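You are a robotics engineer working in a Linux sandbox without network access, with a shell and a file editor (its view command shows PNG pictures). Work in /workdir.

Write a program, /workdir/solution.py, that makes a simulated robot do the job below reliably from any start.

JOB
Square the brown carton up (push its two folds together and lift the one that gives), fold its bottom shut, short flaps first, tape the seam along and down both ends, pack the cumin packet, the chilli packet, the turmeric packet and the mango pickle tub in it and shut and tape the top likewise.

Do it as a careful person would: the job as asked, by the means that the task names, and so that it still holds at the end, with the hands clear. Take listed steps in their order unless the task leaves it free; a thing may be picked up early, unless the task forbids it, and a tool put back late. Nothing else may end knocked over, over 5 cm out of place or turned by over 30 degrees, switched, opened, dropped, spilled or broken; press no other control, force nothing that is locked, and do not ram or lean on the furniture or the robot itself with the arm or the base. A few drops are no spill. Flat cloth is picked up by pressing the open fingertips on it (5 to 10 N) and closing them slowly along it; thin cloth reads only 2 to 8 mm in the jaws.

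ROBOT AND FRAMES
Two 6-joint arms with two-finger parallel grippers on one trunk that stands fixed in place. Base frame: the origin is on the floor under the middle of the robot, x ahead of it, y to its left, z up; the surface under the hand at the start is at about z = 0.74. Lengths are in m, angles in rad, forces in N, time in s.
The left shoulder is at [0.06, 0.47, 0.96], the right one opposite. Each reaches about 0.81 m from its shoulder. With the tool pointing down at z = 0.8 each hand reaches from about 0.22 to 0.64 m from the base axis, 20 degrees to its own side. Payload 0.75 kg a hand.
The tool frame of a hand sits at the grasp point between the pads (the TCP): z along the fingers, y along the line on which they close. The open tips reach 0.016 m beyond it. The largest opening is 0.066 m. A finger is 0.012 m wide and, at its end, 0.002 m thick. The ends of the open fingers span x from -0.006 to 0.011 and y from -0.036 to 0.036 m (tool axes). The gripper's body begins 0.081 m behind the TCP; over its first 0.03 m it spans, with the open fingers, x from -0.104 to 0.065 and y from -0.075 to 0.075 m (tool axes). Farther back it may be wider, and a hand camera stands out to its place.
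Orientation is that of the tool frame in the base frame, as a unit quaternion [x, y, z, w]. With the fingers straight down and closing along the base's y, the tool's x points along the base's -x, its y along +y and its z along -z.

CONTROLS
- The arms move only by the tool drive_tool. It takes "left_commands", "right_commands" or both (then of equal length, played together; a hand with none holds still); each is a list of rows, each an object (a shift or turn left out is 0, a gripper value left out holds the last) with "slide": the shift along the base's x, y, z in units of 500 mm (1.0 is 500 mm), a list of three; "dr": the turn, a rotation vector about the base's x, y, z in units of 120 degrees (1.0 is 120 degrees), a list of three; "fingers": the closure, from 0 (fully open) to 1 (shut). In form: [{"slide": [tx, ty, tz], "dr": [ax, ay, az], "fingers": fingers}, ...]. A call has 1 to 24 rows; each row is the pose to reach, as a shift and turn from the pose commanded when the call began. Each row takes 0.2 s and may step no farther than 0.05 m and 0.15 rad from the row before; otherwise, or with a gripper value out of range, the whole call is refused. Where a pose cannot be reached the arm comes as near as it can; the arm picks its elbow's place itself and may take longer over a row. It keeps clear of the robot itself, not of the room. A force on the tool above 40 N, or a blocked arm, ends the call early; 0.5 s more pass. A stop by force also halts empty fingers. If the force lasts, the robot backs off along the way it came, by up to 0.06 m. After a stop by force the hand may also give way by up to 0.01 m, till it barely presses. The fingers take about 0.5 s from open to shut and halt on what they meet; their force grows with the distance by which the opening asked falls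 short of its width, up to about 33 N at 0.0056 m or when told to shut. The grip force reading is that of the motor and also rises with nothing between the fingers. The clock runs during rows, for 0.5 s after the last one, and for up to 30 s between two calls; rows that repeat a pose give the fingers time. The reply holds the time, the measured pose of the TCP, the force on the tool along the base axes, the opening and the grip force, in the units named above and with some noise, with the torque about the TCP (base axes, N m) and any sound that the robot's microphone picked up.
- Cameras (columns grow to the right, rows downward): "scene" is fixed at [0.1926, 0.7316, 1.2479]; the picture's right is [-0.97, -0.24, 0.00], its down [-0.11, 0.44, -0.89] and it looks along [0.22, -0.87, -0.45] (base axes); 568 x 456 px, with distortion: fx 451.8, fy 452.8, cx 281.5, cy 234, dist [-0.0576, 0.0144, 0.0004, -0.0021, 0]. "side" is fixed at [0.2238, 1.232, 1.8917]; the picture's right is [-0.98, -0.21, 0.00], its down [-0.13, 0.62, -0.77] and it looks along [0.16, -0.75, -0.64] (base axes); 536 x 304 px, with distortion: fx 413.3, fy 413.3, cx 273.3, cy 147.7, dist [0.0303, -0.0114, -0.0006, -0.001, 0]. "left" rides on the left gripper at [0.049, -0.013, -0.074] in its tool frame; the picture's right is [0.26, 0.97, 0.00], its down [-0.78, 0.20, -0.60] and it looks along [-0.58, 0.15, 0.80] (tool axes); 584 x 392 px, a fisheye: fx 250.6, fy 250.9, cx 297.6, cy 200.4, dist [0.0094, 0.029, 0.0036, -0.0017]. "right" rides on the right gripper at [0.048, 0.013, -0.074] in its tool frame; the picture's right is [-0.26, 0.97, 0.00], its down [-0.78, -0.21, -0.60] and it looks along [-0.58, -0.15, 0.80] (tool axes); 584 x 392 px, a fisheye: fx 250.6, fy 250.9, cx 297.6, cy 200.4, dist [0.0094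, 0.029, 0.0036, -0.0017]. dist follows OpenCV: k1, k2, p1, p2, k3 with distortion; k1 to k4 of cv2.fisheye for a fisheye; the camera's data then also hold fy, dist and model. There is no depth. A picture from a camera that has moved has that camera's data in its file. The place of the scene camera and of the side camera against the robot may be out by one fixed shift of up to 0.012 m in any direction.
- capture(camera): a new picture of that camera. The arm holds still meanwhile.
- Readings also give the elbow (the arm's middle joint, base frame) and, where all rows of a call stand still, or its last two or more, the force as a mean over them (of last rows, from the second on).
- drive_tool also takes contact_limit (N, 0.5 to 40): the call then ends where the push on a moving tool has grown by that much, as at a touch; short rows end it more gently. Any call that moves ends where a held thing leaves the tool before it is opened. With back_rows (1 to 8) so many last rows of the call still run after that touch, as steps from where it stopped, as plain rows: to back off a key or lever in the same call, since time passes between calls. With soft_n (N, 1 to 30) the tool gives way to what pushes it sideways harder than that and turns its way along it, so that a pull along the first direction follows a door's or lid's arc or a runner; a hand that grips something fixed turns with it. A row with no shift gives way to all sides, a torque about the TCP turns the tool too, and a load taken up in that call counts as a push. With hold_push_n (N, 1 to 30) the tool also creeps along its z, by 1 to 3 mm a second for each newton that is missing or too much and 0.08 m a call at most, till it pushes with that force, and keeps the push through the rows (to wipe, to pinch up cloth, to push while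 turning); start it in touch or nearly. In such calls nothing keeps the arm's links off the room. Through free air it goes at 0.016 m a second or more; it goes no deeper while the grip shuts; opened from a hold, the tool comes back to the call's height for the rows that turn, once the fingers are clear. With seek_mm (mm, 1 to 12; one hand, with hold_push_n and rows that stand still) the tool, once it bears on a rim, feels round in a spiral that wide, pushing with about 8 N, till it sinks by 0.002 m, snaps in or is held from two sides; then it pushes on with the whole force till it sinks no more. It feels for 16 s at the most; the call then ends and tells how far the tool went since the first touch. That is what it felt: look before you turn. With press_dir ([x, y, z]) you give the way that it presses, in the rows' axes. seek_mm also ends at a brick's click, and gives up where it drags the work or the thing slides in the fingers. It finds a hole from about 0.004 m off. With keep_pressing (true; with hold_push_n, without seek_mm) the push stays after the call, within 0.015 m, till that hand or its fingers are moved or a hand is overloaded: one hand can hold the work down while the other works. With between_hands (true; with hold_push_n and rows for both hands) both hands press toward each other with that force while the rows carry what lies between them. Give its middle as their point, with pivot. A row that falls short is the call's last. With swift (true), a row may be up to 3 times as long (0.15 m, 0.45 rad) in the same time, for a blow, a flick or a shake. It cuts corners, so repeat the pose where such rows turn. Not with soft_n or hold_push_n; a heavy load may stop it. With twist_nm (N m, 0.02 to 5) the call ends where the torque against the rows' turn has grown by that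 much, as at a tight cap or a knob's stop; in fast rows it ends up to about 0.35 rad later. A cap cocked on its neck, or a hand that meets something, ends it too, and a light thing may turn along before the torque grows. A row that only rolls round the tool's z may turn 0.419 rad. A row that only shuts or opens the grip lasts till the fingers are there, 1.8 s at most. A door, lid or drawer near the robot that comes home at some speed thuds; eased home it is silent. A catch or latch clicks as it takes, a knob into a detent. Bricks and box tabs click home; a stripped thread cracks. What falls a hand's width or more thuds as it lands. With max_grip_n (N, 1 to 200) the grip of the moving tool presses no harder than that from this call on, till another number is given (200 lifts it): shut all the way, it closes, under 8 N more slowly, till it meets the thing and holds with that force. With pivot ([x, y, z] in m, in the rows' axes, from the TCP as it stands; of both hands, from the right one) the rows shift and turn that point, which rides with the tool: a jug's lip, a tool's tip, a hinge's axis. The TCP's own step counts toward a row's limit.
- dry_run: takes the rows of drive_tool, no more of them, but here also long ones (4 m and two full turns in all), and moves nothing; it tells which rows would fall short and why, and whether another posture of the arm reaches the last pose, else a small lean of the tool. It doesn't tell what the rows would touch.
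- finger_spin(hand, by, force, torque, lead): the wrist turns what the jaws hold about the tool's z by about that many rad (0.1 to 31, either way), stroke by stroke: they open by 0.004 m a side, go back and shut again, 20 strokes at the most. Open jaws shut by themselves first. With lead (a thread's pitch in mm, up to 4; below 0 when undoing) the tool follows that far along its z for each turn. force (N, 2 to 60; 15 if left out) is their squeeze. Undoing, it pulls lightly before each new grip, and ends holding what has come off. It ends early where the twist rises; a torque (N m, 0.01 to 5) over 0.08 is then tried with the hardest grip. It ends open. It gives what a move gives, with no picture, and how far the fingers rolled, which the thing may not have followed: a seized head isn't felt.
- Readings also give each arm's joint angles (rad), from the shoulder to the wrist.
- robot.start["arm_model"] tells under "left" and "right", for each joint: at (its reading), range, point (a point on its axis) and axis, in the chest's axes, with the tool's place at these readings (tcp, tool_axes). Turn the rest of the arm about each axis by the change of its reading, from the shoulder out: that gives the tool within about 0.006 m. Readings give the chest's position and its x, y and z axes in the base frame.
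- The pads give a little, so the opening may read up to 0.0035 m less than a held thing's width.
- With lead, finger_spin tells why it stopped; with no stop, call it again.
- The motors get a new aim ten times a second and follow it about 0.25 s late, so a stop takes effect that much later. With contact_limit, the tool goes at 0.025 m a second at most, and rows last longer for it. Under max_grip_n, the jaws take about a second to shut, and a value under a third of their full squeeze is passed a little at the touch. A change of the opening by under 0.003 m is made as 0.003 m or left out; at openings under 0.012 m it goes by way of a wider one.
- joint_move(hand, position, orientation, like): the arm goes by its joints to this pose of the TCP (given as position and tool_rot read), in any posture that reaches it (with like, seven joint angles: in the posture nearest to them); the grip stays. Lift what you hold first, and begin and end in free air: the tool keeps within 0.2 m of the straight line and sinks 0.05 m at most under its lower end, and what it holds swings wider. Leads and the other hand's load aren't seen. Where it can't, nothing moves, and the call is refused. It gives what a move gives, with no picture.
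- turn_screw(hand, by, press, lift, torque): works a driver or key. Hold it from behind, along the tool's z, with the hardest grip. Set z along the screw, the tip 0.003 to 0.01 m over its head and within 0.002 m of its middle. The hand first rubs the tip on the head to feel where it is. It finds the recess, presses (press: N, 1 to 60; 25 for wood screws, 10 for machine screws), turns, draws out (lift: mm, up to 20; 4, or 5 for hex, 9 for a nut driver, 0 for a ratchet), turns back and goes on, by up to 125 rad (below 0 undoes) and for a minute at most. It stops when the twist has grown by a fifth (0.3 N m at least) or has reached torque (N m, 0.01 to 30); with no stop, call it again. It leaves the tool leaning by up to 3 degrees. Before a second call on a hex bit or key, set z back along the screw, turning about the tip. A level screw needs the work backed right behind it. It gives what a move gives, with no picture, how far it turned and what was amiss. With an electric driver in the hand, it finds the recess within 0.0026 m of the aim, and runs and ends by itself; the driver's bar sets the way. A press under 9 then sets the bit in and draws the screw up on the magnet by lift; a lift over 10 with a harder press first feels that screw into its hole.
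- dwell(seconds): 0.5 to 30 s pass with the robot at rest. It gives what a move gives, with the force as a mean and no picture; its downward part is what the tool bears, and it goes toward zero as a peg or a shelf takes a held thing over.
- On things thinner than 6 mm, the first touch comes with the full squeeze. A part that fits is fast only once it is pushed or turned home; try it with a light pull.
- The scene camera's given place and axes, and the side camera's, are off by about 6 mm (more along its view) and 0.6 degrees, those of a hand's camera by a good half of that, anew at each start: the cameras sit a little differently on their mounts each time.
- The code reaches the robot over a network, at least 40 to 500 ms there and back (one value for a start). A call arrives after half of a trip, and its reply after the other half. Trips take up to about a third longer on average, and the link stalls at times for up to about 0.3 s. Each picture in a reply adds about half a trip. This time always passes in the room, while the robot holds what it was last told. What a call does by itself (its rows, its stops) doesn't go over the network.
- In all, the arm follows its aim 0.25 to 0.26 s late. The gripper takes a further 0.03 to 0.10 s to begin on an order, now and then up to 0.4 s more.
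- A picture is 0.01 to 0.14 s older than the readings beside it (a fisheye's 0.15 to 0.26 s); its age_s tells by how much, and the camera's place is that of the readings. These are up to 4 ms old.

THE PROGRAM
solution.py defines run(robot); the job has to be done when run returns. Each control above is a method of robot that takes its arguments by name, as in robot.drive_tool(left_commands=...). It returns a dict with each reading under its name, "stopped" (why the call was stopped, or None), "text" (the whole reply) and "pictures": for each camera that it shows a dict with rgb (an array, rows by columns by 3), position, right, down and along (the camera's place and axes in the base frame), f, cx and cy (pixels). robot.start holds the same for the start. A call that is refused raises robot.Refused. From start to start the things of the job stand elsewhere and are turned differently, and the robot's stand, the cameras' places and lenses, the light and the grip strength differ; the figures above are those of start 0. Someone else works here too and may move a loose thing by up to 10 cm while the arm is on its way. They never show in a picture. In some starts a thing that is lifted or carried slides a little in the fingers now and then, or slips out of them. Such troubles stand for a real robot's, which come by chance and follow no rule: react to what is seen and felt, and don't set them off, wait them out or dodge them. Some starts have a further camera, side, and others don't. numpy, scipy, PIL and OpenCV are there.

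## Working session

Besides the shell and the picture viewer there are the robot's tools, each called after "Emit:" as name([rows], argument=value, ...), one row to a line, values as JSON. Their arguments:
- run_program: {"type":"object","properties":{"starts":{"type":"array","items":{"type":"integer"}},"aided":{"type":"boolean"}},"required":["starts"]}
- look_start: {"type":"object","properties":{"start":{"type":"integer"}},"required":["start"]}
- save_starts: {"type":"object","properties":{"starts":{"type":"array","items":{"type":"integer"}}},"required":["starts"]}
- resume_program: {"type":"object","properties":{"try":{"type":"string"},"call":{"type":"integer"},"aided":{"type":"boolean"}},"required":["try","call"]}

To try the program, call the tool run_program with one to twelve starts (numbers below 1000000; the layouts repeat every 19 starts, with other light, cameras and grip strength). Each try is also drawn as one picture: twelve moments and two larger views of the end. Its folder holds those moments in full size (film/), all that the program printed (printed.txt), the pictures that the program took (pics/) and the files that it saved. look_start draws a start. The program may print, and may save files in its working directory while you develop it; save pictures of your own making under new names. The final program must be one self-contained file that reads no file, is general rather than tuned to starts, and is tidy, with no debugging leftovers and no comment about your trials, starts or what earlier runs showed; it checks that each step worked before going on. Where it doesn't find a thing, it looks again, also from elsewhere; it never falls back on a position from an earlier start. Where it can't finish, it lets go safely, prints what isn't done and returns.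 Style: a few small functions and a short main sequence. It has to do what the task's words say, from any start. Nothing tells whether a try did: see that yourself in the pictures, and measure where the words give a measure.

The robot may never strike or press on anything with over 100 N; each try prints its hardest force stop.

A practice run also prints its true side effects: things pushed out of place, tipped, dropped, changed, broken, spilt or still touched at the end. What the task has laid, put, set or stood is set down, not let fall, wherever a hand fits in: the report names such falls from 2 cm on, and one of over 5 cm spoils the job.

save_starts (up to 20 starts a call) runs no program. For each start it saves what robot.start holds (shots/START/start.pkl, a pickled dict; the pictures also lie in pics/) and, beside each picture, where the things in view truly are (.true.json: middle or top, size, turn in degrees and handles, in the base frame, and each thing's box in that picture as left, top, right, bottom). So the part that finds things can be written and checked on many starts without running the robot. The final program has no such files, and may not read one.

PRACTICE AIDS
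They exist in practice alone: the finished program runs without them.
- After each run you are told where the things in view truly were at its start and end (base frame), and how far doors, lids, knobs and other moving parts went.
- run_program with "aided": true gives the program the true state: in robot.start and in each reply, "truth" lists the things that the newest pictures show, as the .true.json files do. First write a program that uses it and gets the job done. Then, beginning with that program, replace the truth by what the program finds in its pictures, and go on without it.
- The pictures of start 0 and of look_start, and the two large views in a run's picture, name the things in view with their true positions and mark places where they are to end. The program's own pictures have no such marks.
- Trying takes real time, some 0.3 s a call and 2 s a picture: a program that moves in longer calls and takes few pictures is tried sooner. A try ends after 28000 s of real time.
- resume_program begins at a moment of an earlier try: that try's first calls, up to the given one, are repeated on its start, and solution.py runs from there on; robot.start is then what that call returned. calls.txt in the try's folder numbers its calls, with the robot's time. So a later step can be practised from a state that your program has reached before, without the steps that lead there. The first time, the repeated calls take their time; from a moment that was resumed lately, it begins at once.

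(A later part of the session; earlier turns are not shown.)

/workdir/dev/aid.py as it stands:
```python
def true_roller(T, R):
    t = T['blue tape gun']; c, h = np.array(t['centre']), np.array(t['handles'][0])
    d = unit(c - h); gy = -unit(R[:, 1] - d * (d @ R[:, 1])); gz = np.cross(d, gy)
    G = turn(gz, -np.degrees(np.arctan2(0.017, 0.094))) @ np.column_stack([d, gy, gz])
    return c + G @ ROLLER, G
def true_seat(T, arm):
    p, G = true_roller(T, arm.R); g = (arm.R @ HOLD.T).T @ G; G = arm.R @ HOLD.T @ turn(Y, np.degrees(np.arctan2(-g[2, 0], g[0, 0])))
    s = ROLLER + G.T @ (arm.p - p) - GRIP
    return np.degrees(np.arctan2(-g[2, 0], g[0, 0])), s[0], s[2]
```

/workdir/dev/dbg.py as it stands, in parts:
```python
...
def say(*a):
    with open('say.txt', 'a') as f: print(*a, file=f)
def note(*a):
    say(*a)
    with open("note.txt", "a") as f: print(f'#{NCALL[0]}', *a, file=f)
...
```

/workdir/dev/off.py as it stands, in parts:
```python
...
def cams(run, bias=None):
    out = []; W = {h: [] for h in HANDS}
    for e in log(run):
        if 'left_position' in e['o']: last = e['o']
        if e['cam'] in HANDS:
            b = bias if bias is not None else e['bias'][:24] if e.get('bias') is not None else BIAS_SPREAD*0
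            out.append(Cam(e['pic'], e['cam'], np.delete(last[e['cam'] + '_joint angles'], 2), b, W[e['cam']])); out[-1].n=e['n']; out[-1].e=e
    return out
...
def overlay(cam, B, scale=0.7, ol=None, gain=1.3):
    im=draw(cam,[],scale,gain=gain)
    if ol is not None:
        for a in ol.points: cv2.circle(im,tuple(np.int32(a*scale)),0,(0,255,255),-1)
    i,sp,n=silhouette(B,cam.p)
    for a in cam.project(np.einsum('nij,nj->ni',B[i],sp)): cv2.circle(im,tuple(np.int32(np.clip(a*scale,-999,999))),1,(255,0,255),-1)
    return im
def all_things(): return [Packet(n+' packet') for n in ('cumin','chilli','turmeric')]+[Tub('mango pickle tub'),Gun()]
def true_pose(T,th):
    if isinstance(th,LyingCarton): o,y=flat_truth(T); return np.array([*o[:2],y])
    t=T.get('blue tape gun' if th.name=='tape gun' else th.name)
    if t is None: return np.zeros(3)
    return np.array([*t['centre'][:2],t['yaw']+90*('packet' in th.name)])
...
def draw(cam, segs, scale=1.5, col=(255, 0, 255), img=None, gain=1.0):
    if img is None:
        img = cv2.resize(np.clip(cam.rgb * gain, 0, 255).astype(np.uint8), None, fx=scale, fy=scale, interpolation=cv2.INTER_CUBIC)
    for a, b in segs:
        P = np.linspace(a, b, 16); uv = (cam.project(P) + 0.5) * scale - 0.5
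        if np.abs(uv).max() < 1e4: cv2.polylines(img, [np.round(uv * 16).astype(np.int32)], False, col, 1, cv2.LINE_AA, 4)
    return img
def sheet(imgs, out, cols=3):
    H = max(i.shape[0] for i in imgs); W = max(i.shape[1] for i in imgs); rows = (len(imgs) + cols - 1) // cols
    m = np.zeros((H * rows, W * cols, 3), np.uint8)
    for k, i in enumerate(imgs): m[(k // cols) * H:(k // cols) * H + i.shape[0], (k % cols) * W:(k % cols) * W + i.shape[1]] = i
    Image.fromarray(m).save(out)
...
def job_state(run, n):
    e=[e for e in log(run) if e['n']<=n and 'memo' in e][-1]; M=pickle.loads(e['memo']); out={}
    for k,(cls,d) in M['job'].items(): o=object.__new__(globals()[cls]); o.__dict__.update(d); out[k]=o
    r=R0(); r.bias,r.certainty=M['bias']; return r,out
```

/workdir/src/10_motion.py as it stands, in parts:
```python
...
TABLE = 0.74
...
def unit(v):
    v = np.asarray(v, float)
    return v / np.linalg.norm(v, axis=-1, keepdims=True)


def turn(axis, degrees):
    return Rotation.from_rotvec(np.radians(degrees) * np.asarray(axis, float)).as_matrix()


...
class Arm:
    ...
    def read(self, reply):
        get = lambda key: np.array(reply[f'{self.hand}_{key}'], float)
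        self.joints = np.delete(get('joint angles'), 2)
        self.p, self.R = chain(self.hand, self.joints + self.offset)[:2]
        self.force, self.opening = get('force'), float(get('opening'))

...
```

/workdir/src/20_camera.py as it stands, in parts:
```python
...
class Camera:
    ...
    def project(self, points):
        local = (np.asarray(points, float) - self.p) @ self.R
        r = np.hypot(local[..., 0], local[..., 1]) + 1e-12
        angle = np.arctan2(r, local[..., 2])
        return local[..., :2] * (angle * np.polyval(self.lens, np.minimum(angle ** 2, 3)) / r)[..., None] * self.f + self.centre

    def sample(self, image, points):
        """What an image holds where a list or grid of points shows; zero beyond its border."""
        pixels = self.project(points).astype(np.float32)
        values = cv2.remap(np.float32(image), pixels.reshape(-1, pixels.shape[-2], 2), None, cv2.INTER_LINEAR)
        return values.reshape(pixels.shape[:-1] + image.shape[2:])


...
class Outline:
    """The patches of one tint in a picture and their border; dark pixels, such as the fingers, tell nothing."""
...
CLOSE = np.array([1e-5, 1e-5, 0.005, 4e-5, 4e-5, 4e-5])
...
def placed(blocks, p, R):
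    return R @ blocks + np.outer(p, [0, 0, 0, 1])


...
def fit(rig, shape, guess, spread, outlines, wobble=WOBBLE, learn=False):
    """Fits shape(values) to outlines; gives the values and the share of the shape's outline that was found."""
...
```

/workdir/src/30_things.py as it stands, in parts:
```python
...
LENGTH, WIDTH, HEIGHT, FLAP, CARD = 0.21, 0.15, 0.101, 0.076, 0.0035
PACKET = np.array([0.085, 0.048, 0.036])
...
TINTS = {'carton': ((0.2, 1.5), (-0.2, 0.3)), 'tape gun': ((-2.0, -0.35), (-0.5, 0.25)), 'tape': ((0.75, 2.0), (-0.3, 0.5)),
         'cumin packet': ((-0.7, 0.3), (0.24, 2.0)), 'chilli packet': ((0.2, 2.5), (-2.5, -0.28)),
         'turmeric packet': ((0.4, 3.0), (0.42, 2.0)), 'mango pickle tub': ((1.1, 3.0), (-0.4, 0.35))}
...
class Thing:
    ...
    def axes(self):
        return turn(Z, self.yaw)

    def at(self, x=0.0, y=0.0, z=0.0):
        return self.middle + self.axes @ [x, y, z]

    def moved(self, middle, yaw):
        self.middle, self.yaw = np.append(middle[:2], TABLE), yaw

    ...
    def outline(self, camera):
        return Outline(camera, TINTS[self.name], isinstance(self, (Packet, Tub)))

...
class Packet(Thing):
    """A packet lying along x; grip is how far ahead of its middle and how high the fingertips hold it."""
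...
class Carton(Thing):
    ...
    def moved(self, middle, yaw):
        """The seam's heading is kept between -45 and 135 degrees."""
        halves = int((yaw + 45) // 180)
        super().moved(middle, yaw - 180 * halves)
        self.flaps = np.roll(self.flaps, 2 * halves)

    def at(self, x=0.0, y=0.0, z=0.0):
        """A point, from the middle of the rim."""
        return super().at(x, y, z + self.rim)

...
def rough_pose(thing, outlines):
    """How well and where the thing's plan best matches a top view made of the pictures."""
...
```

```bash
cd /workdir && rm tmp/a.png; grep -E "NOT FOUND" runs/061_*/note.txt | cut -c1-170; python3 - <<'E'
exec(open('/workdir/dev/off.py').read())
import re
ims=[]
for s in (13,105,107):
    run=f'/workdir/runs/061_start{s}'
    ns=[(int(l.split()[0][1:]),l.split()[1]) for l in open(run+'/note.txt') if 'NOT FOUND' in l]
    C={c.n:c for c in cams(run)}
    for n,w in ns[:1] if s!=105 else ns[-2:]:
        c=C[n]; r,J=job_state(run,n); th=[t for t in all_things() if t.name.startswith(w)][0]; ol=th.outline(c)
        sc,pose=rough_pose(th,[ol]); p,sh=th.fit(r,[ol],pose,wobble=CLOSE); print(s,n,sc,p,sh,true_pose(c.e['TRUTH'],th))
        ims.append(overlay(c,placed(th.parts,[*p[:2],TABLE],turn(Z,p[2])),1.0,ol))
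sheet(ims,'/workdir/tmp/a.png',2)
E
grep -n -B6 -A8 "left the tool" runs/061_start105/say.txt | cut -c1-200
```

```text
runs/061_start105/note.txt:#183 tape NOT FOUND [0.28, 0.0] [420,-291,-2] vs expected [0,0,0] err [55,41,9]   
runs/061_start105/note.txt:#186 tape NOT FOUND [0.31, 0.0] [420,-291,-2] vs expected [0,0,0]    
runs/061_start105/note.txt:#189 tape NOT FOUND [0.29, 0.16] [420,-291,-2] vs expected [0,0,0] err [55,41,9]   
runs/061_start106/note.txt:#34 tape NOT FOUND [0.5, 0.72] [450,0,0] vs expected [0,0,0] err [31,267,0]   
runs/061_start107/note.txt:#34 tape NOT FOUND [0.51, 0.37] [450,0,0] vs expected [0,0,0] err [27,269,2]   
runs/061_start107/note.txt:#342 turmeric NOT FOUND [0.91, 0.44] [523,-117,37] vs expected [0,0,0] err [0,-5,0]   
runs/061_start110/note.txt:#34 tape NOT FOUND [0.51, 0.39] [450,0,0] vs expected [0,0,0] err [31,267,0]   
runs/061_start112/note.txt:#34 tape NOT FOUND [0.51, 0.4] [450,0,0] vs expected [0,0,0]    
runs/061_start13/note.txt:#296 turmeric NOT FOUND [0.73, 0.59] [560,-7,102] vs expected [0,0,0] err [6,1,2]   
runs/061_start13/note.txt:#333 turmeric NOT FOUND [0.8, 0.53] [555,-9,100] vs expected [0,0,0] err [1,-1,0]   
runs/061_start13/note.txt:#348 turmeric NOT FOUND [0.78, 0.53] [555,-8,100] vs expected [0,0,0] err [1,0,0]   
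runs/061_start13/note.txt:#359 turmeric NOT FOUND [0.76, 0.56] [555,-8,100] vs expected [0,0,0] err [1,0,0]   
runs/061_start13/note.txt:#366 turmeric NOT FOUND [0.8, 0.51] [554,-8,101] vs expected [0,0,0] err [0,0,1]   
13 296 0.7456589 [ 0.5657  0.0052 97.5801] 0.6428571428571429 [  0.554  -0.008 -80.   ]
105 186 0.346956 [  0.5563  -0.3769 -12.3214] 0.25882352941176473 [  0.365  -0.332 169.   ]
105 189 0.31106952 [  0.4158  -0.342  -51.5255] 0.08235294117647059 [  0.365  -0.332 169.   ]
107 34 0.5021807 [  0.4302  -0.2387 -54.6261] 1.0 [ 0.423 -0.269 -2.   ]
140-#169 333s tape_near_end R[55,105,1031] e[1,-2,2] 1d F[2,-3,-2] o22 C[339,77,866] 161 90   
141-#170 337s tape_near_end R[68,101,981] e[-2,4,21] 3d F[-7,5,10] o23 C[339,77,866] 161 90   
142-#171 340s draw_back R[34,83,1166] e[-2,0,-1] 1d F[1,1,-10] o22 C[339,77,866] 161 90   snap 
143-draw_back  snap 
144-#172 341s tape_seam L[353,88,984] e[-2,-1,2] 0d F[0,0,-6] o0 C[339,84,866] 161 90   
145-#173 346s tape_seam R[348,-210,1177] e[0,-2,1] 0d F[-1,2,0] o22 C[339,84,866] 161 90   
146:#174 348s put_gun R[463,-332,953] e[-72,55,170] 36d F[-2,0,-1] o0 C[339,84,866] 161 90   thud stopped in row 5 (right hand): the held thing left the tool; the commanded pose is now the measured on
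147:put_gun  thud stopped in row 5 (right hand): the held thing left the tool; the commanded pose is now the measured one
148-#175 350s withdraw L[351,87,989] e[-3,-2,-1] 1d F[4,-2,-3] o66 R[391,-277,1124] e[2,1,-3] 0d F[-7,-2,-5] o66 C[339,84,866] 161 90   
149-#176 351s draw_back L[350,111,1020] e[-4,-2,-4] 1d F[0,-1,-6] o66 C[339,84,866] 161 90   
150-#177 352s draw_back R[391,-306,1149] e[-2,0,-4] 1d F[0,1,-5] o66 C[339,84,866] 161 90   
151-#178 355s survey L[234,134,1139] e[2,2,10] 1d F[2,-1,-5] o66 R[234,-124,1139] e[1,0,4] 1d F[-3,-8,-6] o66 C[339,84,866] 161 90   
152-carton ok [0.92, 0.98] [325,11,-19] vs expected [0,6,0] err [11,-1,0] [90,90,90,90]  
153-#181 361s survey L[293,-69,1048] e[1,-1,0] 1d F[-5,18,-7] o66 R[330,-420,1048] e[1,0,0] 0d F[1,1,3] o66 C[339,84,866] 161 90   
154-tape NOT FOUND [0.28, 0.0] [420,-291,-2] vs expected [0,0,0] err [55,41,9]   
155-#184 363s survey L[318,-12,1065] e[-1,0,-4] 1d F[9,-15,6] o66 R[410,-413,1065] e[0,0,1] 0d F[-8,-1,-5] o66 C[339,84,866] 161 90   
```

View /workdir/tmp/a.png

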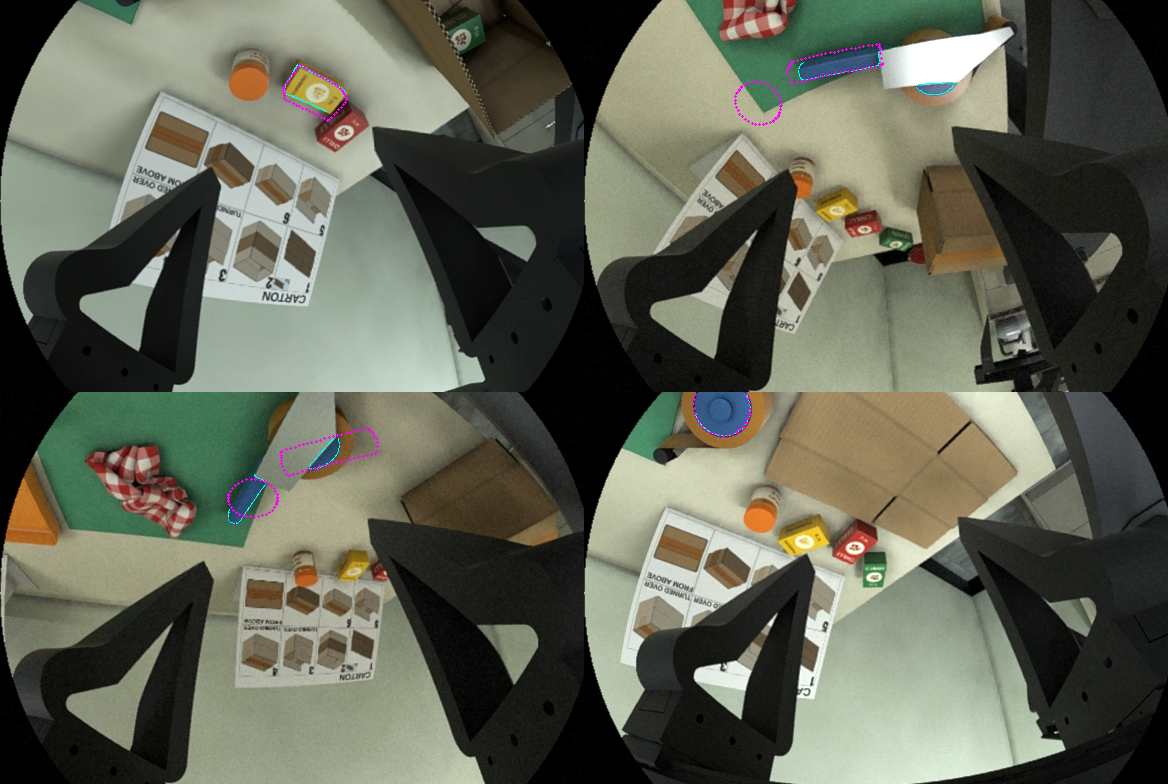

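```bash
cd /workdir && for r in 059_start2 060_start8 061_start109; do grep -B3 -A1 -m1 "left the tool" runs/$r/say.txt | cut -c1-150; echo; done; python3 dev/pv.py 061_start105 059_start2; python3 dev/tp.py 061_start105; grep SIGHT runs/061_start105/note.txt
```

```text
#190 373s take_gun R[373,-261,802] e[1,-2,1] 0d F[3,1,3] o66 C[363,70,866] 155 90   
#191 374s take_gun R[373,-261,762] e[1,1,1] 0d F[-2,-4,6] o66 C[363,70,866] 155 90   
#192 375s take_gun R[373,-261,762] e[2,2,0] 1d F[-3,-1,2] o22 C[363,70,866] 155 90   
#193 379s take_gun R[373,-261,912] e[0,1,-47] 24d F[4,2,0] o0 C[363,70,866] 155 90   stopped in row 13 (right hand): the held thing left the tool; the
take_gun  stopped in row 13 (right hand): the held thing left the tool; the commanded pose is now the measured one

#222 479s pick L[599,74,776] e[2,1,-1] 0d F[-8,5,2] o51 C[380,1,792] -90 90   
#223 480s pick L[599,74,806] e[1,4,-10] 1d F[13,-11,-7] o49 C[380,1,792] -90 90   
#224 482s pick L[581,80,919] e[1,0,3] 1d F[0,0,-6] o49 C[380,1,792] -90 90   
#225 484s place L[581,80,1020] e[0,-1,2] 1d F[3,-4,3] o8 C[380,1,792] -90 90   stopped in row 3 (left hand): the held thing left the tool; the command
place  stopped in row 3 (left hand): the held thing left the tool; the commanded pose is now the measured one

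#306 609s pick R[583,-52,773] e[0,-1,0] 0d F[-12,-12,4] o66 C[390,8,792] -90 90   
#307 610s pick R[583,-52,773] e[2,0,1] 0d F[-12,-12,6] o51 C[390,8,792] -90 90   
#308 612s pick R[583,-52,803] e[2,-2,-7] 1d F[12,13,-7] o50 C[390,8,792] -90 90   
#309 614s pick R[564,-57,916] e[19,-1,-111] 1d F[-7,-6,1] o10 C[390,8,792] -90 90   stopped in row 1 (right hand): the held thing left the tool; the c
pick  stopped in row 1 (right hand): the held thing left the tool; the commanded pose is now the measured one

059_start2
t1(-3,2)n-1 t0(0,-1)n-0 t0(2,-2)n121
r-2(-7,4)
p3(-6,-3)n11 p6(-6,-3)n-1 p-1(-6,1)n4
t1(-4,-0)n0
t1(-3,-1)n-0 t2(-2,-6)n-1 t2(-1,-6)n121 r3(-3,-1) r5(-5,-3)
p10(-8,-9)n4 p10(-7,-9)n0 p-1(-9,-3)n4
061_start105
t1(12,1)n-0 t1(10,9)n0 t1(6,9)n114 r-2(15,0) r1(13,-0) r-1(15,0) r1(15,-0) r-2(17,-0)
r0(8,3)
061_start105
#151(20,25)m(16,28,-2)t(19,34,-7)l0c-11o2 #153(18,-67)m(24,-68,-3)t(25,-61,-6)l-8c-11o2 #155(12,-63)m(12,-67,-4)t(15,-61,-4)l-8c-11o2 #156(-3,-9)m(-43,-0,9)t(-37,2,-18)l-8c-11o2rr #157(-18,1)m(-30,6,1)t(-23,9,-11)l-5c-11o2 #158(-75,-1)m(-72,-4,-5)t(-68,0,-3)l4c-11o2rr #164(-6,0)m(-2,-10,-9)t(-5,-5,-1)l56c-12o2rrrrr #165(5,-17)m(5,-17,-8)t(4,-13,-0)l62c-11o2 #166(-2,-56)m(-1,-26,5)t(-6,-7,-3)l74c-11o3r #167(12,-17)m(12,-16,-7)t(13,-11,-2)l62c-11o2 #168(-2,-56)m(-2,-27,4)t(-8,-5,-4)l75c-10o3 #169(19,-17)m(19,-17,-8)t(22,-11,0)l62c-10o2 #170(-2,-56)m(-3,-28,4)t(-7,-6,-2)l75c-10o3 #171(20,135)m(22,133,-28)t(25,140,22)l69c-10o2SNAP
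#152 SIGHT 0.81 seen [1,-1,0] true [2,7,4] roller err [7,0,5]
#154 SIGHT 0.5 seen [1,-1,0] true [1,5,4] roller err [5,0,4]
#159 SIGHT 0.73 seen [1,0,2] true [2,5,2] roller err [5,0,2]
```

```bash
cd /workdir && python3 dev/tp.py 061_start107 061_start115 061_start13 | sed -E 's/c-?[0-9]+o[0-9]//g'; cat runs/061_*/note.txt | grep SIGHT | awk '{print $3}' | sort -n | uniq -c | tr '\n' ' '
```

```text
061_start107
#153(20,25)m(18,28,-1)t(20,27,-3)l-0 #155(18,-68)m(20,-72,2)t(21,-75,-2)l-9 #157(12,-64)m(13,-63,1)t(13,-65,-3)l-9 #158(-3,-10)m(-22,0,8)t(-6,-6,-12)l-4rr #159(-18,0)m(-32,4,5)t(-28,-0,-10)l-6 #160(-75,-2)m(-71,2,1)t(-69,0,-4)l3rr #166(-6,0)m(-1,-7,-2)t(-4,-7,4)l56rrrrr #167(5,-17)m(6,-15,0)t(3,-15,0)l61 #168(-2,-56)m(-5,-54,1)t(0,-63,4)l62rr #169(28,-52)m(30,-47,1)t(35,-53,-6)l37SNAP
#461(20,25)m(20,30,3)t(23,31,-6)l0 #463(18,-69)m(20,-74,1)t(21,-74,-4)l-8 #465(12,-65)m(10,-69,4)t(11,-68,-6)l-9 #466(-3,-11)m(-48,3,20)t(-43,2,-26)l-9rr #467(-18,-1)m(-34,6,10)t(-29,6,-16)l-6 #468(-75,-3)m(-70,-0,3)t(-68,0,-7)l3rr #474(-7,-1)m(-4,-4,-5)t(-5,-4,3)l56rrrrr #475(4,-18)m(4,-11,-2)t(3,-10,1)l61 #476(11,-18)m(11,-10,-2)t(11,-9,1)l61 #477(18,-18)m(18,-11,-1)t(17,-10,1)l61 #478(40,117)m(42,120,-33)t(40,121,31)l61SNAP
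#509(20,25)m(18,30,-1)t(19,32,-5)l-1 #511(18,-70)m(18,-75,-1)t(20,-74,-5)l-8 #513(12,-66)m(11,-69,-1)t(13,-67,-6)l-9 #514(-3,-12)m(-45,3,16)t(-42,2,-24)l-9rr #515(-18,-2)m(-35,2,7)t(-33,2,-16)l-7 #516(-75,-4)m(-69,-1,1)t(-69,0,-7)l3rr #522(-8,-1)m(-4,-7,-4)t(-5,-6,2)l56rrrrr #523(3,-18)m(5,-12,-2)t(5,-10,0)l61 #524(10,-18)m(12,-12,-0)t(11,-11,-0)l61 #525(-4,-57)m(-3,-19,12)t(-6,-6,-4)l73r #526(17,-18)m(19,-12,-1)t(20,-10,5)l61 #527(-4,-57)m(-3,-18,12)t(-4,-7,-2)l72 #528(20,137)m(24,139,-19)t(25,142,24)l69SNAP
#559(20,25)m(16,31,0)t(17,29,-4)l-0 #561(18,-66)m(18,-69,3)t(19,-71,-6)l-8 #563(12,-62)m(14,-69,0)t(13,-70,-3)l-9 #564(-3,-8)m(-46,7,21)t(-43,3,-23)l-9rr #565(-18,2)m(-37,8,12)t(-35,5,-17)l-6 #566(-75,0)m(-72,3,5)t(-72,-0,-7)l3rr #572(-4,1)m(-0,-5,2)t(-1,-5,0)l55rrrr #573(7,-16)m(10,-10,5)t(8,-10,-2)l61 #574(0,-55)m(-0,-17,17)t(-6,-6,-6)l73r #575(14,-16)m(16,-10,5)t(17,-11,3)l61 #576(0,-55)m(-1,-18,18)t(-5,-7,-1)l73r #577(21,-16)m(22,-11,5)t(26,-12,5)l60 #578(0,-55)m(-6,-49,5)t(2,-54,8)l63rrr #579(30,-50)m(32,-44,7)t(40,-48,3)l37SNAP
061_start115
#150(20,25)m(19,27,2)t(17,24,-9)l1 #152(19,-63)m(21,-64,-8)t(21,-65,3)l-8 #154(13,-59)m(12,-62,-7)t(12,-64,0)l-8 #155(-2,-5)m(-27,8,6)t(-26,3,-13)l-8rr #156(-17,5)m(-26,12,-0)t(-27,7,-7)l-6 #157(-75,3)m(-73,5,-7)t(-74,1,-2)l3rr #163(-1,3)m(1,-4,-9)t(1,-9,2)l56rrrrrr #164(10,-14)m(10,-10,-8)t(9,-16,1)l62 #165(3,-54)m(-3,-50,-5)t(-1,-59,0)l64rr #166(32,-48)m(32,-43,-6)t(40,-52,4)l37SNAP
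061_start13
#150(20,25)m(19,29,1)t(20,31,-22)l1 #152(18,-69)m(19,-71,-21)t(20,-71,-0)l-8 #154(12,-65)m(13,-68,-20)t(13,-67,-3)l-8 #155(-3,-11)m(-23,-2,-10)t(-3,-7,-12)l-2 #156(18,-69)m(17,-67,-19)t(18,-69,-1)l-7rSNAP #158(12,-65)m(13,-68,-19)t(14,-70,-2)l-7 #159(-3,-11)m(-29,-3,-10)t(-0,-13,-10)l0rr #160(-18,-1)m(-29,6,-15)t(-29,2,-11)l-6 #161(-75,-3)m(-69,5,-17)t(-68,0,-3)l4rr #167(-3,2)m(1,-6,-21)t(-2,-9,3)l56rrrrr #168(8,-15)m(9,-14,-19)t(7,-16,0)l61 #169(1,-54)m(-5,-53,-19)t(2,-69,-1)l60r #170(30,-49)m(32,-46,-18)t(46,-59,-3)l33SNAP
#202(20,25)m(16,27,1)t(17,27,-14)l0 #204(18,-68)m(21,-66,-10)t(21,-67,-0)l-8 #206(12,-64)m(13,-72,-10)t(14,-74,-3)l-8 #207(-3,-10)m(-28,2,2)t(-7,-6,-16)l-2rr #208(-18,-0)m(-31,6,-4)t(-32,2,-13)l-6 #209(-75,-2)m(-73,4,-8)t(-73,0,-5)l3rr #215(-4,1)m(1,-7,-12)t(-0,-9,-3)l55rrrr #216(7,-16)m(9,-14,-10)t(7,-15,-4)l61 #217(-0,-55)m(-7,-53,-11)t(2,-69,0)l60r #218(29,-50)m(32,-46,-10)t(48,-57,-5)l33SNAP
      1 0.28       1 0.29       2 0.36       3 0.37       2 0.39       1 0.41       3 0.42       2 0.43       1 0.45       2 0.47       2 0.48       1 0.49       4 0.5       1 0.56       2 0.7       1 0.73       1 0.79       1 0.81       1 0.82       3 0.84       2 0.85       1 0.89       3 0.9       2 0.91       2 0.92       5 0.93       2 0.94       3 0.95       8 0.96       5 0.97       3 0.98       2 1.0 
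```

```bash
cd /workdir && rm tmp/a.png; for r in runs/061_*; do grep SIGHT $r/note.txt | awk '{printf "%s ",$3}'; echo; done; python3 - <<'E'
exec(open('/workdir/dev/off.py').read())
ims=[]
for s,ns in ((13,(333,)),(107,(342,))):
    run=f'/workdir/runs/061_start{s}'
    C={c.n:c for c in cams(run)}
    for n in ns:
        c=C[n]; r,J=job_state(run,n); th=Packet('turmeric packet'); ol=th.outline(c)
        sc,pose=rough_pose(th,[ol]); p,sh=th.fit(r,[ol],pose,wobble=CLOSE); print(s,n,sc,p,sh,true_pose(c.e['TRUTH'],th))
        ims.append(overlay(c,placed(th.parts,[*p[:2],TABLE],turn(Z,p[2])),1.0,ol))
        ims.append(np.uint8(np.clip(np.dstack([c.tint[...,0]*100+50,c.tint[...,1]*250+50,c.light]),0,255)))
        th.moved(p[:2],p[2])
        for pt in ((0.03,0.015,0.036),(-0.03,0.015,0.036),(0,0.024,0.02),(0,-0.024,0.02),(0.0425,0,0.02),(-0.0425,0,0.02)):
            print(pt, c.sample(np.dstack([c.tint,c.light]),np.array([th.at(*pt)])))
sheet(ims,'/workdir/tmp/a.png',2)
E
```

```text
0.81 0.5 0.73 
0.96 0.39 0.98 0.96 0.39 0.42 0.96 0.36 0.94 0.98 0.37 0.93 
0.97 0.5 1.0 0.97 0.47 0.96 0.95 0.5 0.85 0.97 0.48 0.92 
0.84 0.41 0.93 0.91 0.43 0.89 0.97 0.45 0.95 0.95 0.43 0.93 
0.84 0.37 0.7 0.92 0.47 0.85 0.93 0.56 0.96 0.93 0.49 0.79 
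0.94 0.36 0.84 0.96 0.29 0.91 0.9 0.28 0.7 0.82 0.37 0.9 
0.9 0.5 0.97 
0.96 0.42 0.42 0.96 0.98 0.48 1.0 
13 333 0.79510677 [  0.5565  -0.0063 100.0296] 0.5306122448979592 [  0.554  -0.008 -80.   ]
(0.03, 0.015, 0.036) [[  1.1095   0.7415 114.1994]]
(-0.03, 0.015, 0.036) [[  3.0548   2.5772 157.9786]]
(0, 0.024, 0.02) [[ 0.3491  0.1538 88.8154]]
(0, -0.024, 0.02) [[ 0.8427  0.4921 87.5286]]
(0.0425, 0, 0.02) [[ 1.2397  0.8171 78.0013]]
(-0.0425, 0, 0.02) [[  0.3195   0.1515 159.646 ]]
107 342 0.9050093 [ 0.5317 -0.1187 36.572 ] 0.4444444444444444 [ 0.523 -0.112 37.   ]
(0.03, 0.015, 0.036) [[  1.4345   0.9755 109.0098]]
(-0.03, 0.015, 0.036) [[  1.0541   0.6988 138.5387]]
(0, 0.024, 0.02) [[  1.2419   0.8492 154.8772]]
(0, -0.024, 0.02) [[  1.3655   0.9662 152.1286]]
(0.0425, 0, 0.02) [[  1.4233   1.0528 190.5193]]
(-0.0425, 0, 0.02) [[  0.8241   0.4453 141.9235]]
```

View /workdir/tmp/a.png

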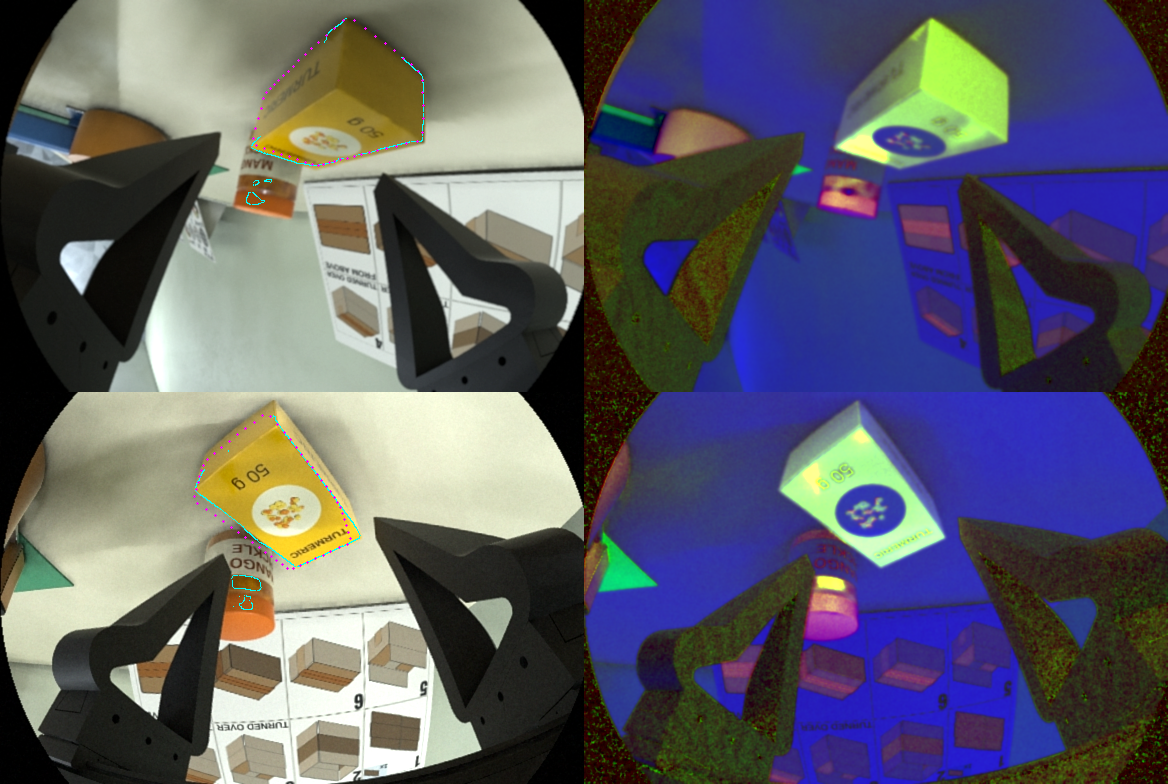

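```bash
cd /workdir && cat > dev/tints.py <<'E'
exec(open('/workdir/dev/off.py').read())
D={}
for run in sorted(glob.glob('/workdir/runs/06[01]_*')):
    names={int(l.split()[0][1:]): l.split()[2] for l in open(run + '/say.txt') if l[0] == '#'}
    for c in cams(run):
        T=c.e['TRUTH']; who=names.get(c.n-1) or names.get(c.n-2)
        if who!='pick': continue
        for th in all_things()[:3]:
            t=T.get(th.name)
            if not t or t['n']!=c.n or t['centre'][0]<0.47: continue
            tp=true_pose(T,th); th.moved(tp[:2],tp[2])
            if np.linalg.norm(th.middle-c.p)>0.2: continue
            for ax,s in ((0,1),(0,-1),(1,1),(1,-1),(2,1)):
                n=th.axes[:,ax]*s; mid=th.at(z=0.018)+n*PACKET[ax]/2
                cosv=unit(c.p-mid)@n
                if cosv<0.3: continue
                o=[k for k in range(3) if k!=ax]
                P=np.array([mid+th.axes[:,o[0]]*a*PACKET[o[0]]+th.axes[:,o[1]]*b*PACKET[o[1]] for a in np.linspace(-.3,.3,7) for b in np.linspace(-.25,.25,5)])
                v=c.sample(np.dstack([c.tint,c.light]),P); v=v[v[:,2]>40]
                if len(v)>20: D.setdefault(th.name,[]).append(np.median(v,0))
for k,v in D.items():
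    v=np.array(v); key=1 if 'chilli' not in k else 1; v=v[np.argsort(np.abs(v[:,1]))]
    print(k,len(v)); print(np.round(v[:10,:2],2).tolist(), 'median',np.median(v,0))
E
python3 dev/tints.py
```

```text
cumin packet 31
[[-0.029999999329447746, 0.05000000074505806], [-0.029999999329447746, 0.05999999865889549], [-0.019999999552965164, 0.07000000029802322], [0.019999999552965164, 0.07000000029802322], [-0.029999999329447746, 0.09000000357627869], [0.0, 0.11999999731779099], [-0.0, 0.11999999731779099], [0.019999999552965164, 0.11999999731779099], [-0.07000000029802322, 0.12999999523162842], [-0.009999999776482582, 0.15000000596046448]] median [-0.0094  0.3317 69.9472]
chilli packet 50
[[0.4000000059604645, -0.11999999731779099], [0.28999999165534973, -0.2199999988079071], [0.2800000011920929, -0.23000000417232513], [0.25999999046325684, -0.28999999165534973], [0.33000001311302185, -0.30000001192092896], [0.46000000834465027, -0.30000001192092896], [0.3100000023841858, -0.30000001192092896], [0.36000001430511475, -0.3199999928474426], [0.44999998807907104, -0.3199999928474426], [0.38999998569488525, -0.33000001311302185]] median [ 0.5796 -0.4582 99.991 ]
turmeric packet 47
[[0.4099999964237213, 0.11999999731779099], [0.44999998807907104, 0.20999999344348907], [0.4300000071525574, 0.20999999344348907], [0.4099999964237213, 0.2199999988079071], [0.5699999928474426, 0.2199999988079071], [0.5299999713897705, 0.23999999463558197], [0.44999998807907104, 0.25999999046325684], [0.6299999952316284, 0.27000001072883606], [0.5099999904632568, 0.27000001072883606], [0.5099999904632568, 0.27000001072883606]] median [  0.929    0.5239 127.3183]
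```

```bash
cd /workdir && grep -E "is_taped" runs/061_*/note.txt | sed 's/runs.061_start//; s/.note.txt//' | tr '\n' ' '; echo; python3 dev/tp.py 061_start112 061_start109 | sed -E 's/c-?[0-9]+o[0-9]//g; s/m\([^)]*\)//g' | cut -c1-520
```

```text
106:#184 is_taped True 106:#202 is_taped False 106:#475 is_taped False 106:#526 is_taped False 107:#184 is_taped True 107:#202 is_taped False 107:#595 is_taped False 109:#191 is_taped True 109:#209 is_taped False 109:#478 is_taped False 109:#528 is_taped False 109:#578 is_taped False 110:#184 is_taped True 110:#202 is_taped False 110:#453 is_taped False 110:#503 is_taped False 110:#556 is_taped False 112:#181 is_taped True 112:#199 is_taped False 112:#486 is_taped False 112:#534 is_taped False 115:#182 is_taped True 115:#200 is_taped False 13:#186 is_taped False 13:#234 is_taped True 13:#252 is_taped False 
061_start109
#160(20,25)t(20,31,0)l-0 #162(18,-69)t(23,-70,3)l-8 #164(12,-65)t(15,-67,1)l-8 #165(-3,-11)t(-7,-6,-9)l-4rrr #166(-18,-1)t(-27,4,-8)l-6 #167(-75,-3)t(-69,-0,-2)l3rr #173(-8,-1)t(-6,-6,1)l57rrrr #174(3,-18)t(3,-14,-3)l61 #175(-4,-57)t(0,-57,-1)l63rrr #176(27,-54)t(38,-52,-0)l36SNAP
#445(20,25)t(25,29,-1)l0 #447(18,-65)t(25,-69,-5)l-8 #449(12,-61)t(13,-66,-6)l-9 #450(-3,-7)t(-6,-3,-11)l-5rr #451(-18,3)t(-28,6,-8)l-6 #452(-75,1)t(-63,3,1)l4r #458(-4,2)t(-6,-2,3)l57rrrrr #459(7,-16)t(3,-9,-1)l61 #460(1,-55)t(-4,-8,-1)l72r #461(14,-16)t(18,-15,13)l59r #462(1,-55)t(3,-60,26)l60 #463(30,-50)t(28,-47,6)l40SNAP
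#494(20,25)t(21,36,-9)l-0 #496(18,-70)t(22,-68,-6)l-8 #498(12,-66)t(13,-69,-4)l-8 #499(-3,-12)t(-6,-3,-21)l-4rr #500(-18,-2)t(-27,5,-18)l-6 #501(-75,-4)t(-67,4,-12)l3rr #507(-7,-0)t(-5,-2,-3)l57rrrrr #508(4,-17)t(4,-9,-3)l62 #509(-3,-56)t(-2,-10,-5)l72 #510(11,-17)t(19,-15,10)l59r #511(-3,-56)t(2,-60,13)l61rr #512(27,-53)t(40,-50,9)l36SNAPrSNAPrSNAP
#544(20,25)t(23,32,-9)l0 #546(18,-69)t(20,-69,-4)l-8 #548(12,-65)t(14,-66,-5)l-8 #549(-3,-11)t(-4,-6,-15)l-3rrr #550(-18,-1)t(-26,5,-15)l-6 #551(-75,-3)t(-70,4,-9)l3rr #557(-7,-1)t(-4,-3,-4)l57rrrrr #558(4,-18)t(5,-10,-4)l62 #559(-3,-57)t(-3,-8,-7)l72r #560(11,-18)t(17,-15,6)l60r #561(-3,-57)t(1,-61,9)l61rr #562(27,-53)t(41,-54,6)l36SNAPrSNAP
061_start112
#150(20,25)t(17,29,-6)l1 #152(18,-68)t(21,-66,0)l-8 #154(12,-64)t(14,-66,1)l-8 #155(-3,-10)t(-42,3,-15)l-9rr #156(-18,-0)t(-27,6,-6)l-6 #157(-75,-2)t(-71,0,-1)l4rr #163(-4,1)t(1,-10,4)l56rrrrr #164(7,-16)t(9,-17,0)l62 #165(-0,-55)t(1,-61,2)l64rr #166(29,-50)t(38,-53,1)l38SNAP
#409(20,25)t(20,34,-17)l-0 #411(18,-68)t(20,-74,-3)l-8 #413(12,-64)t(18,-60,-3)l-8 #414(-3,-10)t(-5,-0,-19)l-4rr #415(-18,0)t(-30,7,-21)l-6 #416(-75,-2)t(-64,5,-13)l5SNAPr #422(-3,2)t(-2,-3,8)l58rrrrr #423(8,-15)t(5,-12,8)l63 #424(1,-55)t(2,-59,7)l64rr #425(30,-49)t(37,-52,6)l38SNAP
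#454(20,25)t(17,33,-14)l-0 #456(18,-68)t(21,-72,-2)l-9 #458(12,-64)t(13,-63,-3)l-8 #459(-3,-10)t(-4,-4,-13)l-4rr #460(-18,0)t(-30,6,-9)l-6 #461(-75,-2)t(-69,5,-5)l4r #467(-4,2)t(-4,-1,7)l58rrrrr #468(7,-16)t(5,-12,9)l63 #469(1,-55)t(2,-54,14)l65r #470(30,-50)t(36,-53,13)l38SNAP
#502(20,25)t(18,31,-11)l0 #504(18,-68)t(20,-68,-2)l-8 #506(12,-64)t(11,-67,-3)l-8 #507(-3,-10)t(-3,-3,-14)l-4rr #508(-18,0)t(-29,5,-9)l-5 #509(-75,-2)t(-69,5,-3)l4rr #515(-3,2)t(-2,-4,10)l57rrrrr #516(8,-15)t(6,-15,8)l62 #517(1,-55)t(2,-55,12)l64rr #518(30,-49)t(37,-55,13)l38SNAP
```

```bash
cd /workdir && rm tmp/a.png; python3 - <<'E'
exec(open('/workdir/dev/off.py').read())
ims=[]
for s,ns in ((107,(594,595)),(13,(185,186))):
    run=f'/workdir/runs/061_start{s}'
    C={c.n:c for c in cams(run)}
    for n in ns:
        c=C[n]; r,J=job_state(run,n); box=J['box']; ol=Outline(c,TINTS['tape']); wall=LENGTH/2+CARD
        im=draw(c,[],1.0,gain=1.3)
        for a in ol.points: cv2.circle(im,tuple(np.int32(a)),0,(0,255,255),-1)
        for al,up in [(-wall,-0.025),(wall,-0.025)]+[(a,0.004) for a in np.linspace(-0.09,0.09,7)]:
            for a in c.project(np.array([box.at(al,y,up) for y in np.linspace(-0.03,0.03,5)])): cv2.circle(im,tuple(np.int32(a)),1,(255,0,255),-1)
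        print(s,n,c.sample(np.dstack([c.tint,c.light]),np.array([box.at(-wall,0,-0.025),box.at(-wall,0.05,-0.025),box.at(0,0.01,0.004),box.at(0,0.05,0.004),box.at(wall,0,-0.025),box.at(wall,0.05,-0.025)])).round(2).tolist())
        ims.append(im)
sheet(ims,'/workdir/tmp/a.png',2)
E
```

```text
107 594 [[0.46000000834465027, 0.019999999552965164, 109.6500015258789], [0.41999998688697815, 0.029999999329447746, 87.6500015258789], [1.2300000190734863, 0.46000000834465027, 120.12000274658203], [0.3799999952316284, 0.03999999910593033, 117.3499984741211], [1.190000057220459, 0.4000000059604645, 151.0], [0.3700000047683716, 0.019999999552965164, 138.0800018310547]]
107 595 [[-0.25, -0.019999999552965164, 17.8700008392334], [0.800000011920929, 0.14000000059604645, 125.95999908447266], [0.8100000023841858, 0.15000000596046448, 116.91000366210938], [0.3499999940395355, 0.029999999329447746, 107.01000213623047], [0.6399999856948853, 0.05000000074505806, 94.0999984741211], [0.49000000953674316, 0.12999999523162842, 77.30000305175781]]
13 185 [[0.7400000095367432, 0.17000000178813934, 65.29000091552734], [0.3799999952316284, 0.07000000029802322, 67.48999786376953], [1.1699999570846558, 0.4000000059604645, 108.16000366210938], [0.3499999940395355, 0.03999999910593033, 117.37000274658203], [1.190000057220459, 0.4000000059604645, 138.89999389648438], [0.3400000035762787, 0.009999999776482582, 132.8800048828125]]
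13 186 [[-0.20999999344348907, 0.0, 15.869999885559082], [0.7300000190734863, 0.10999999940395355, 102.44000244140625], [0.7699999809265137, 0.11999999731779099, 103.83999633789062], [0.3400000035762787, 0.029999999329447746, 105.18000030517578], [0.8700000047683716, 0.20999999344348907, 79.0199966430664], [0.5199999809265137, 0.10999999940395355, 65.6500015258789]]
```

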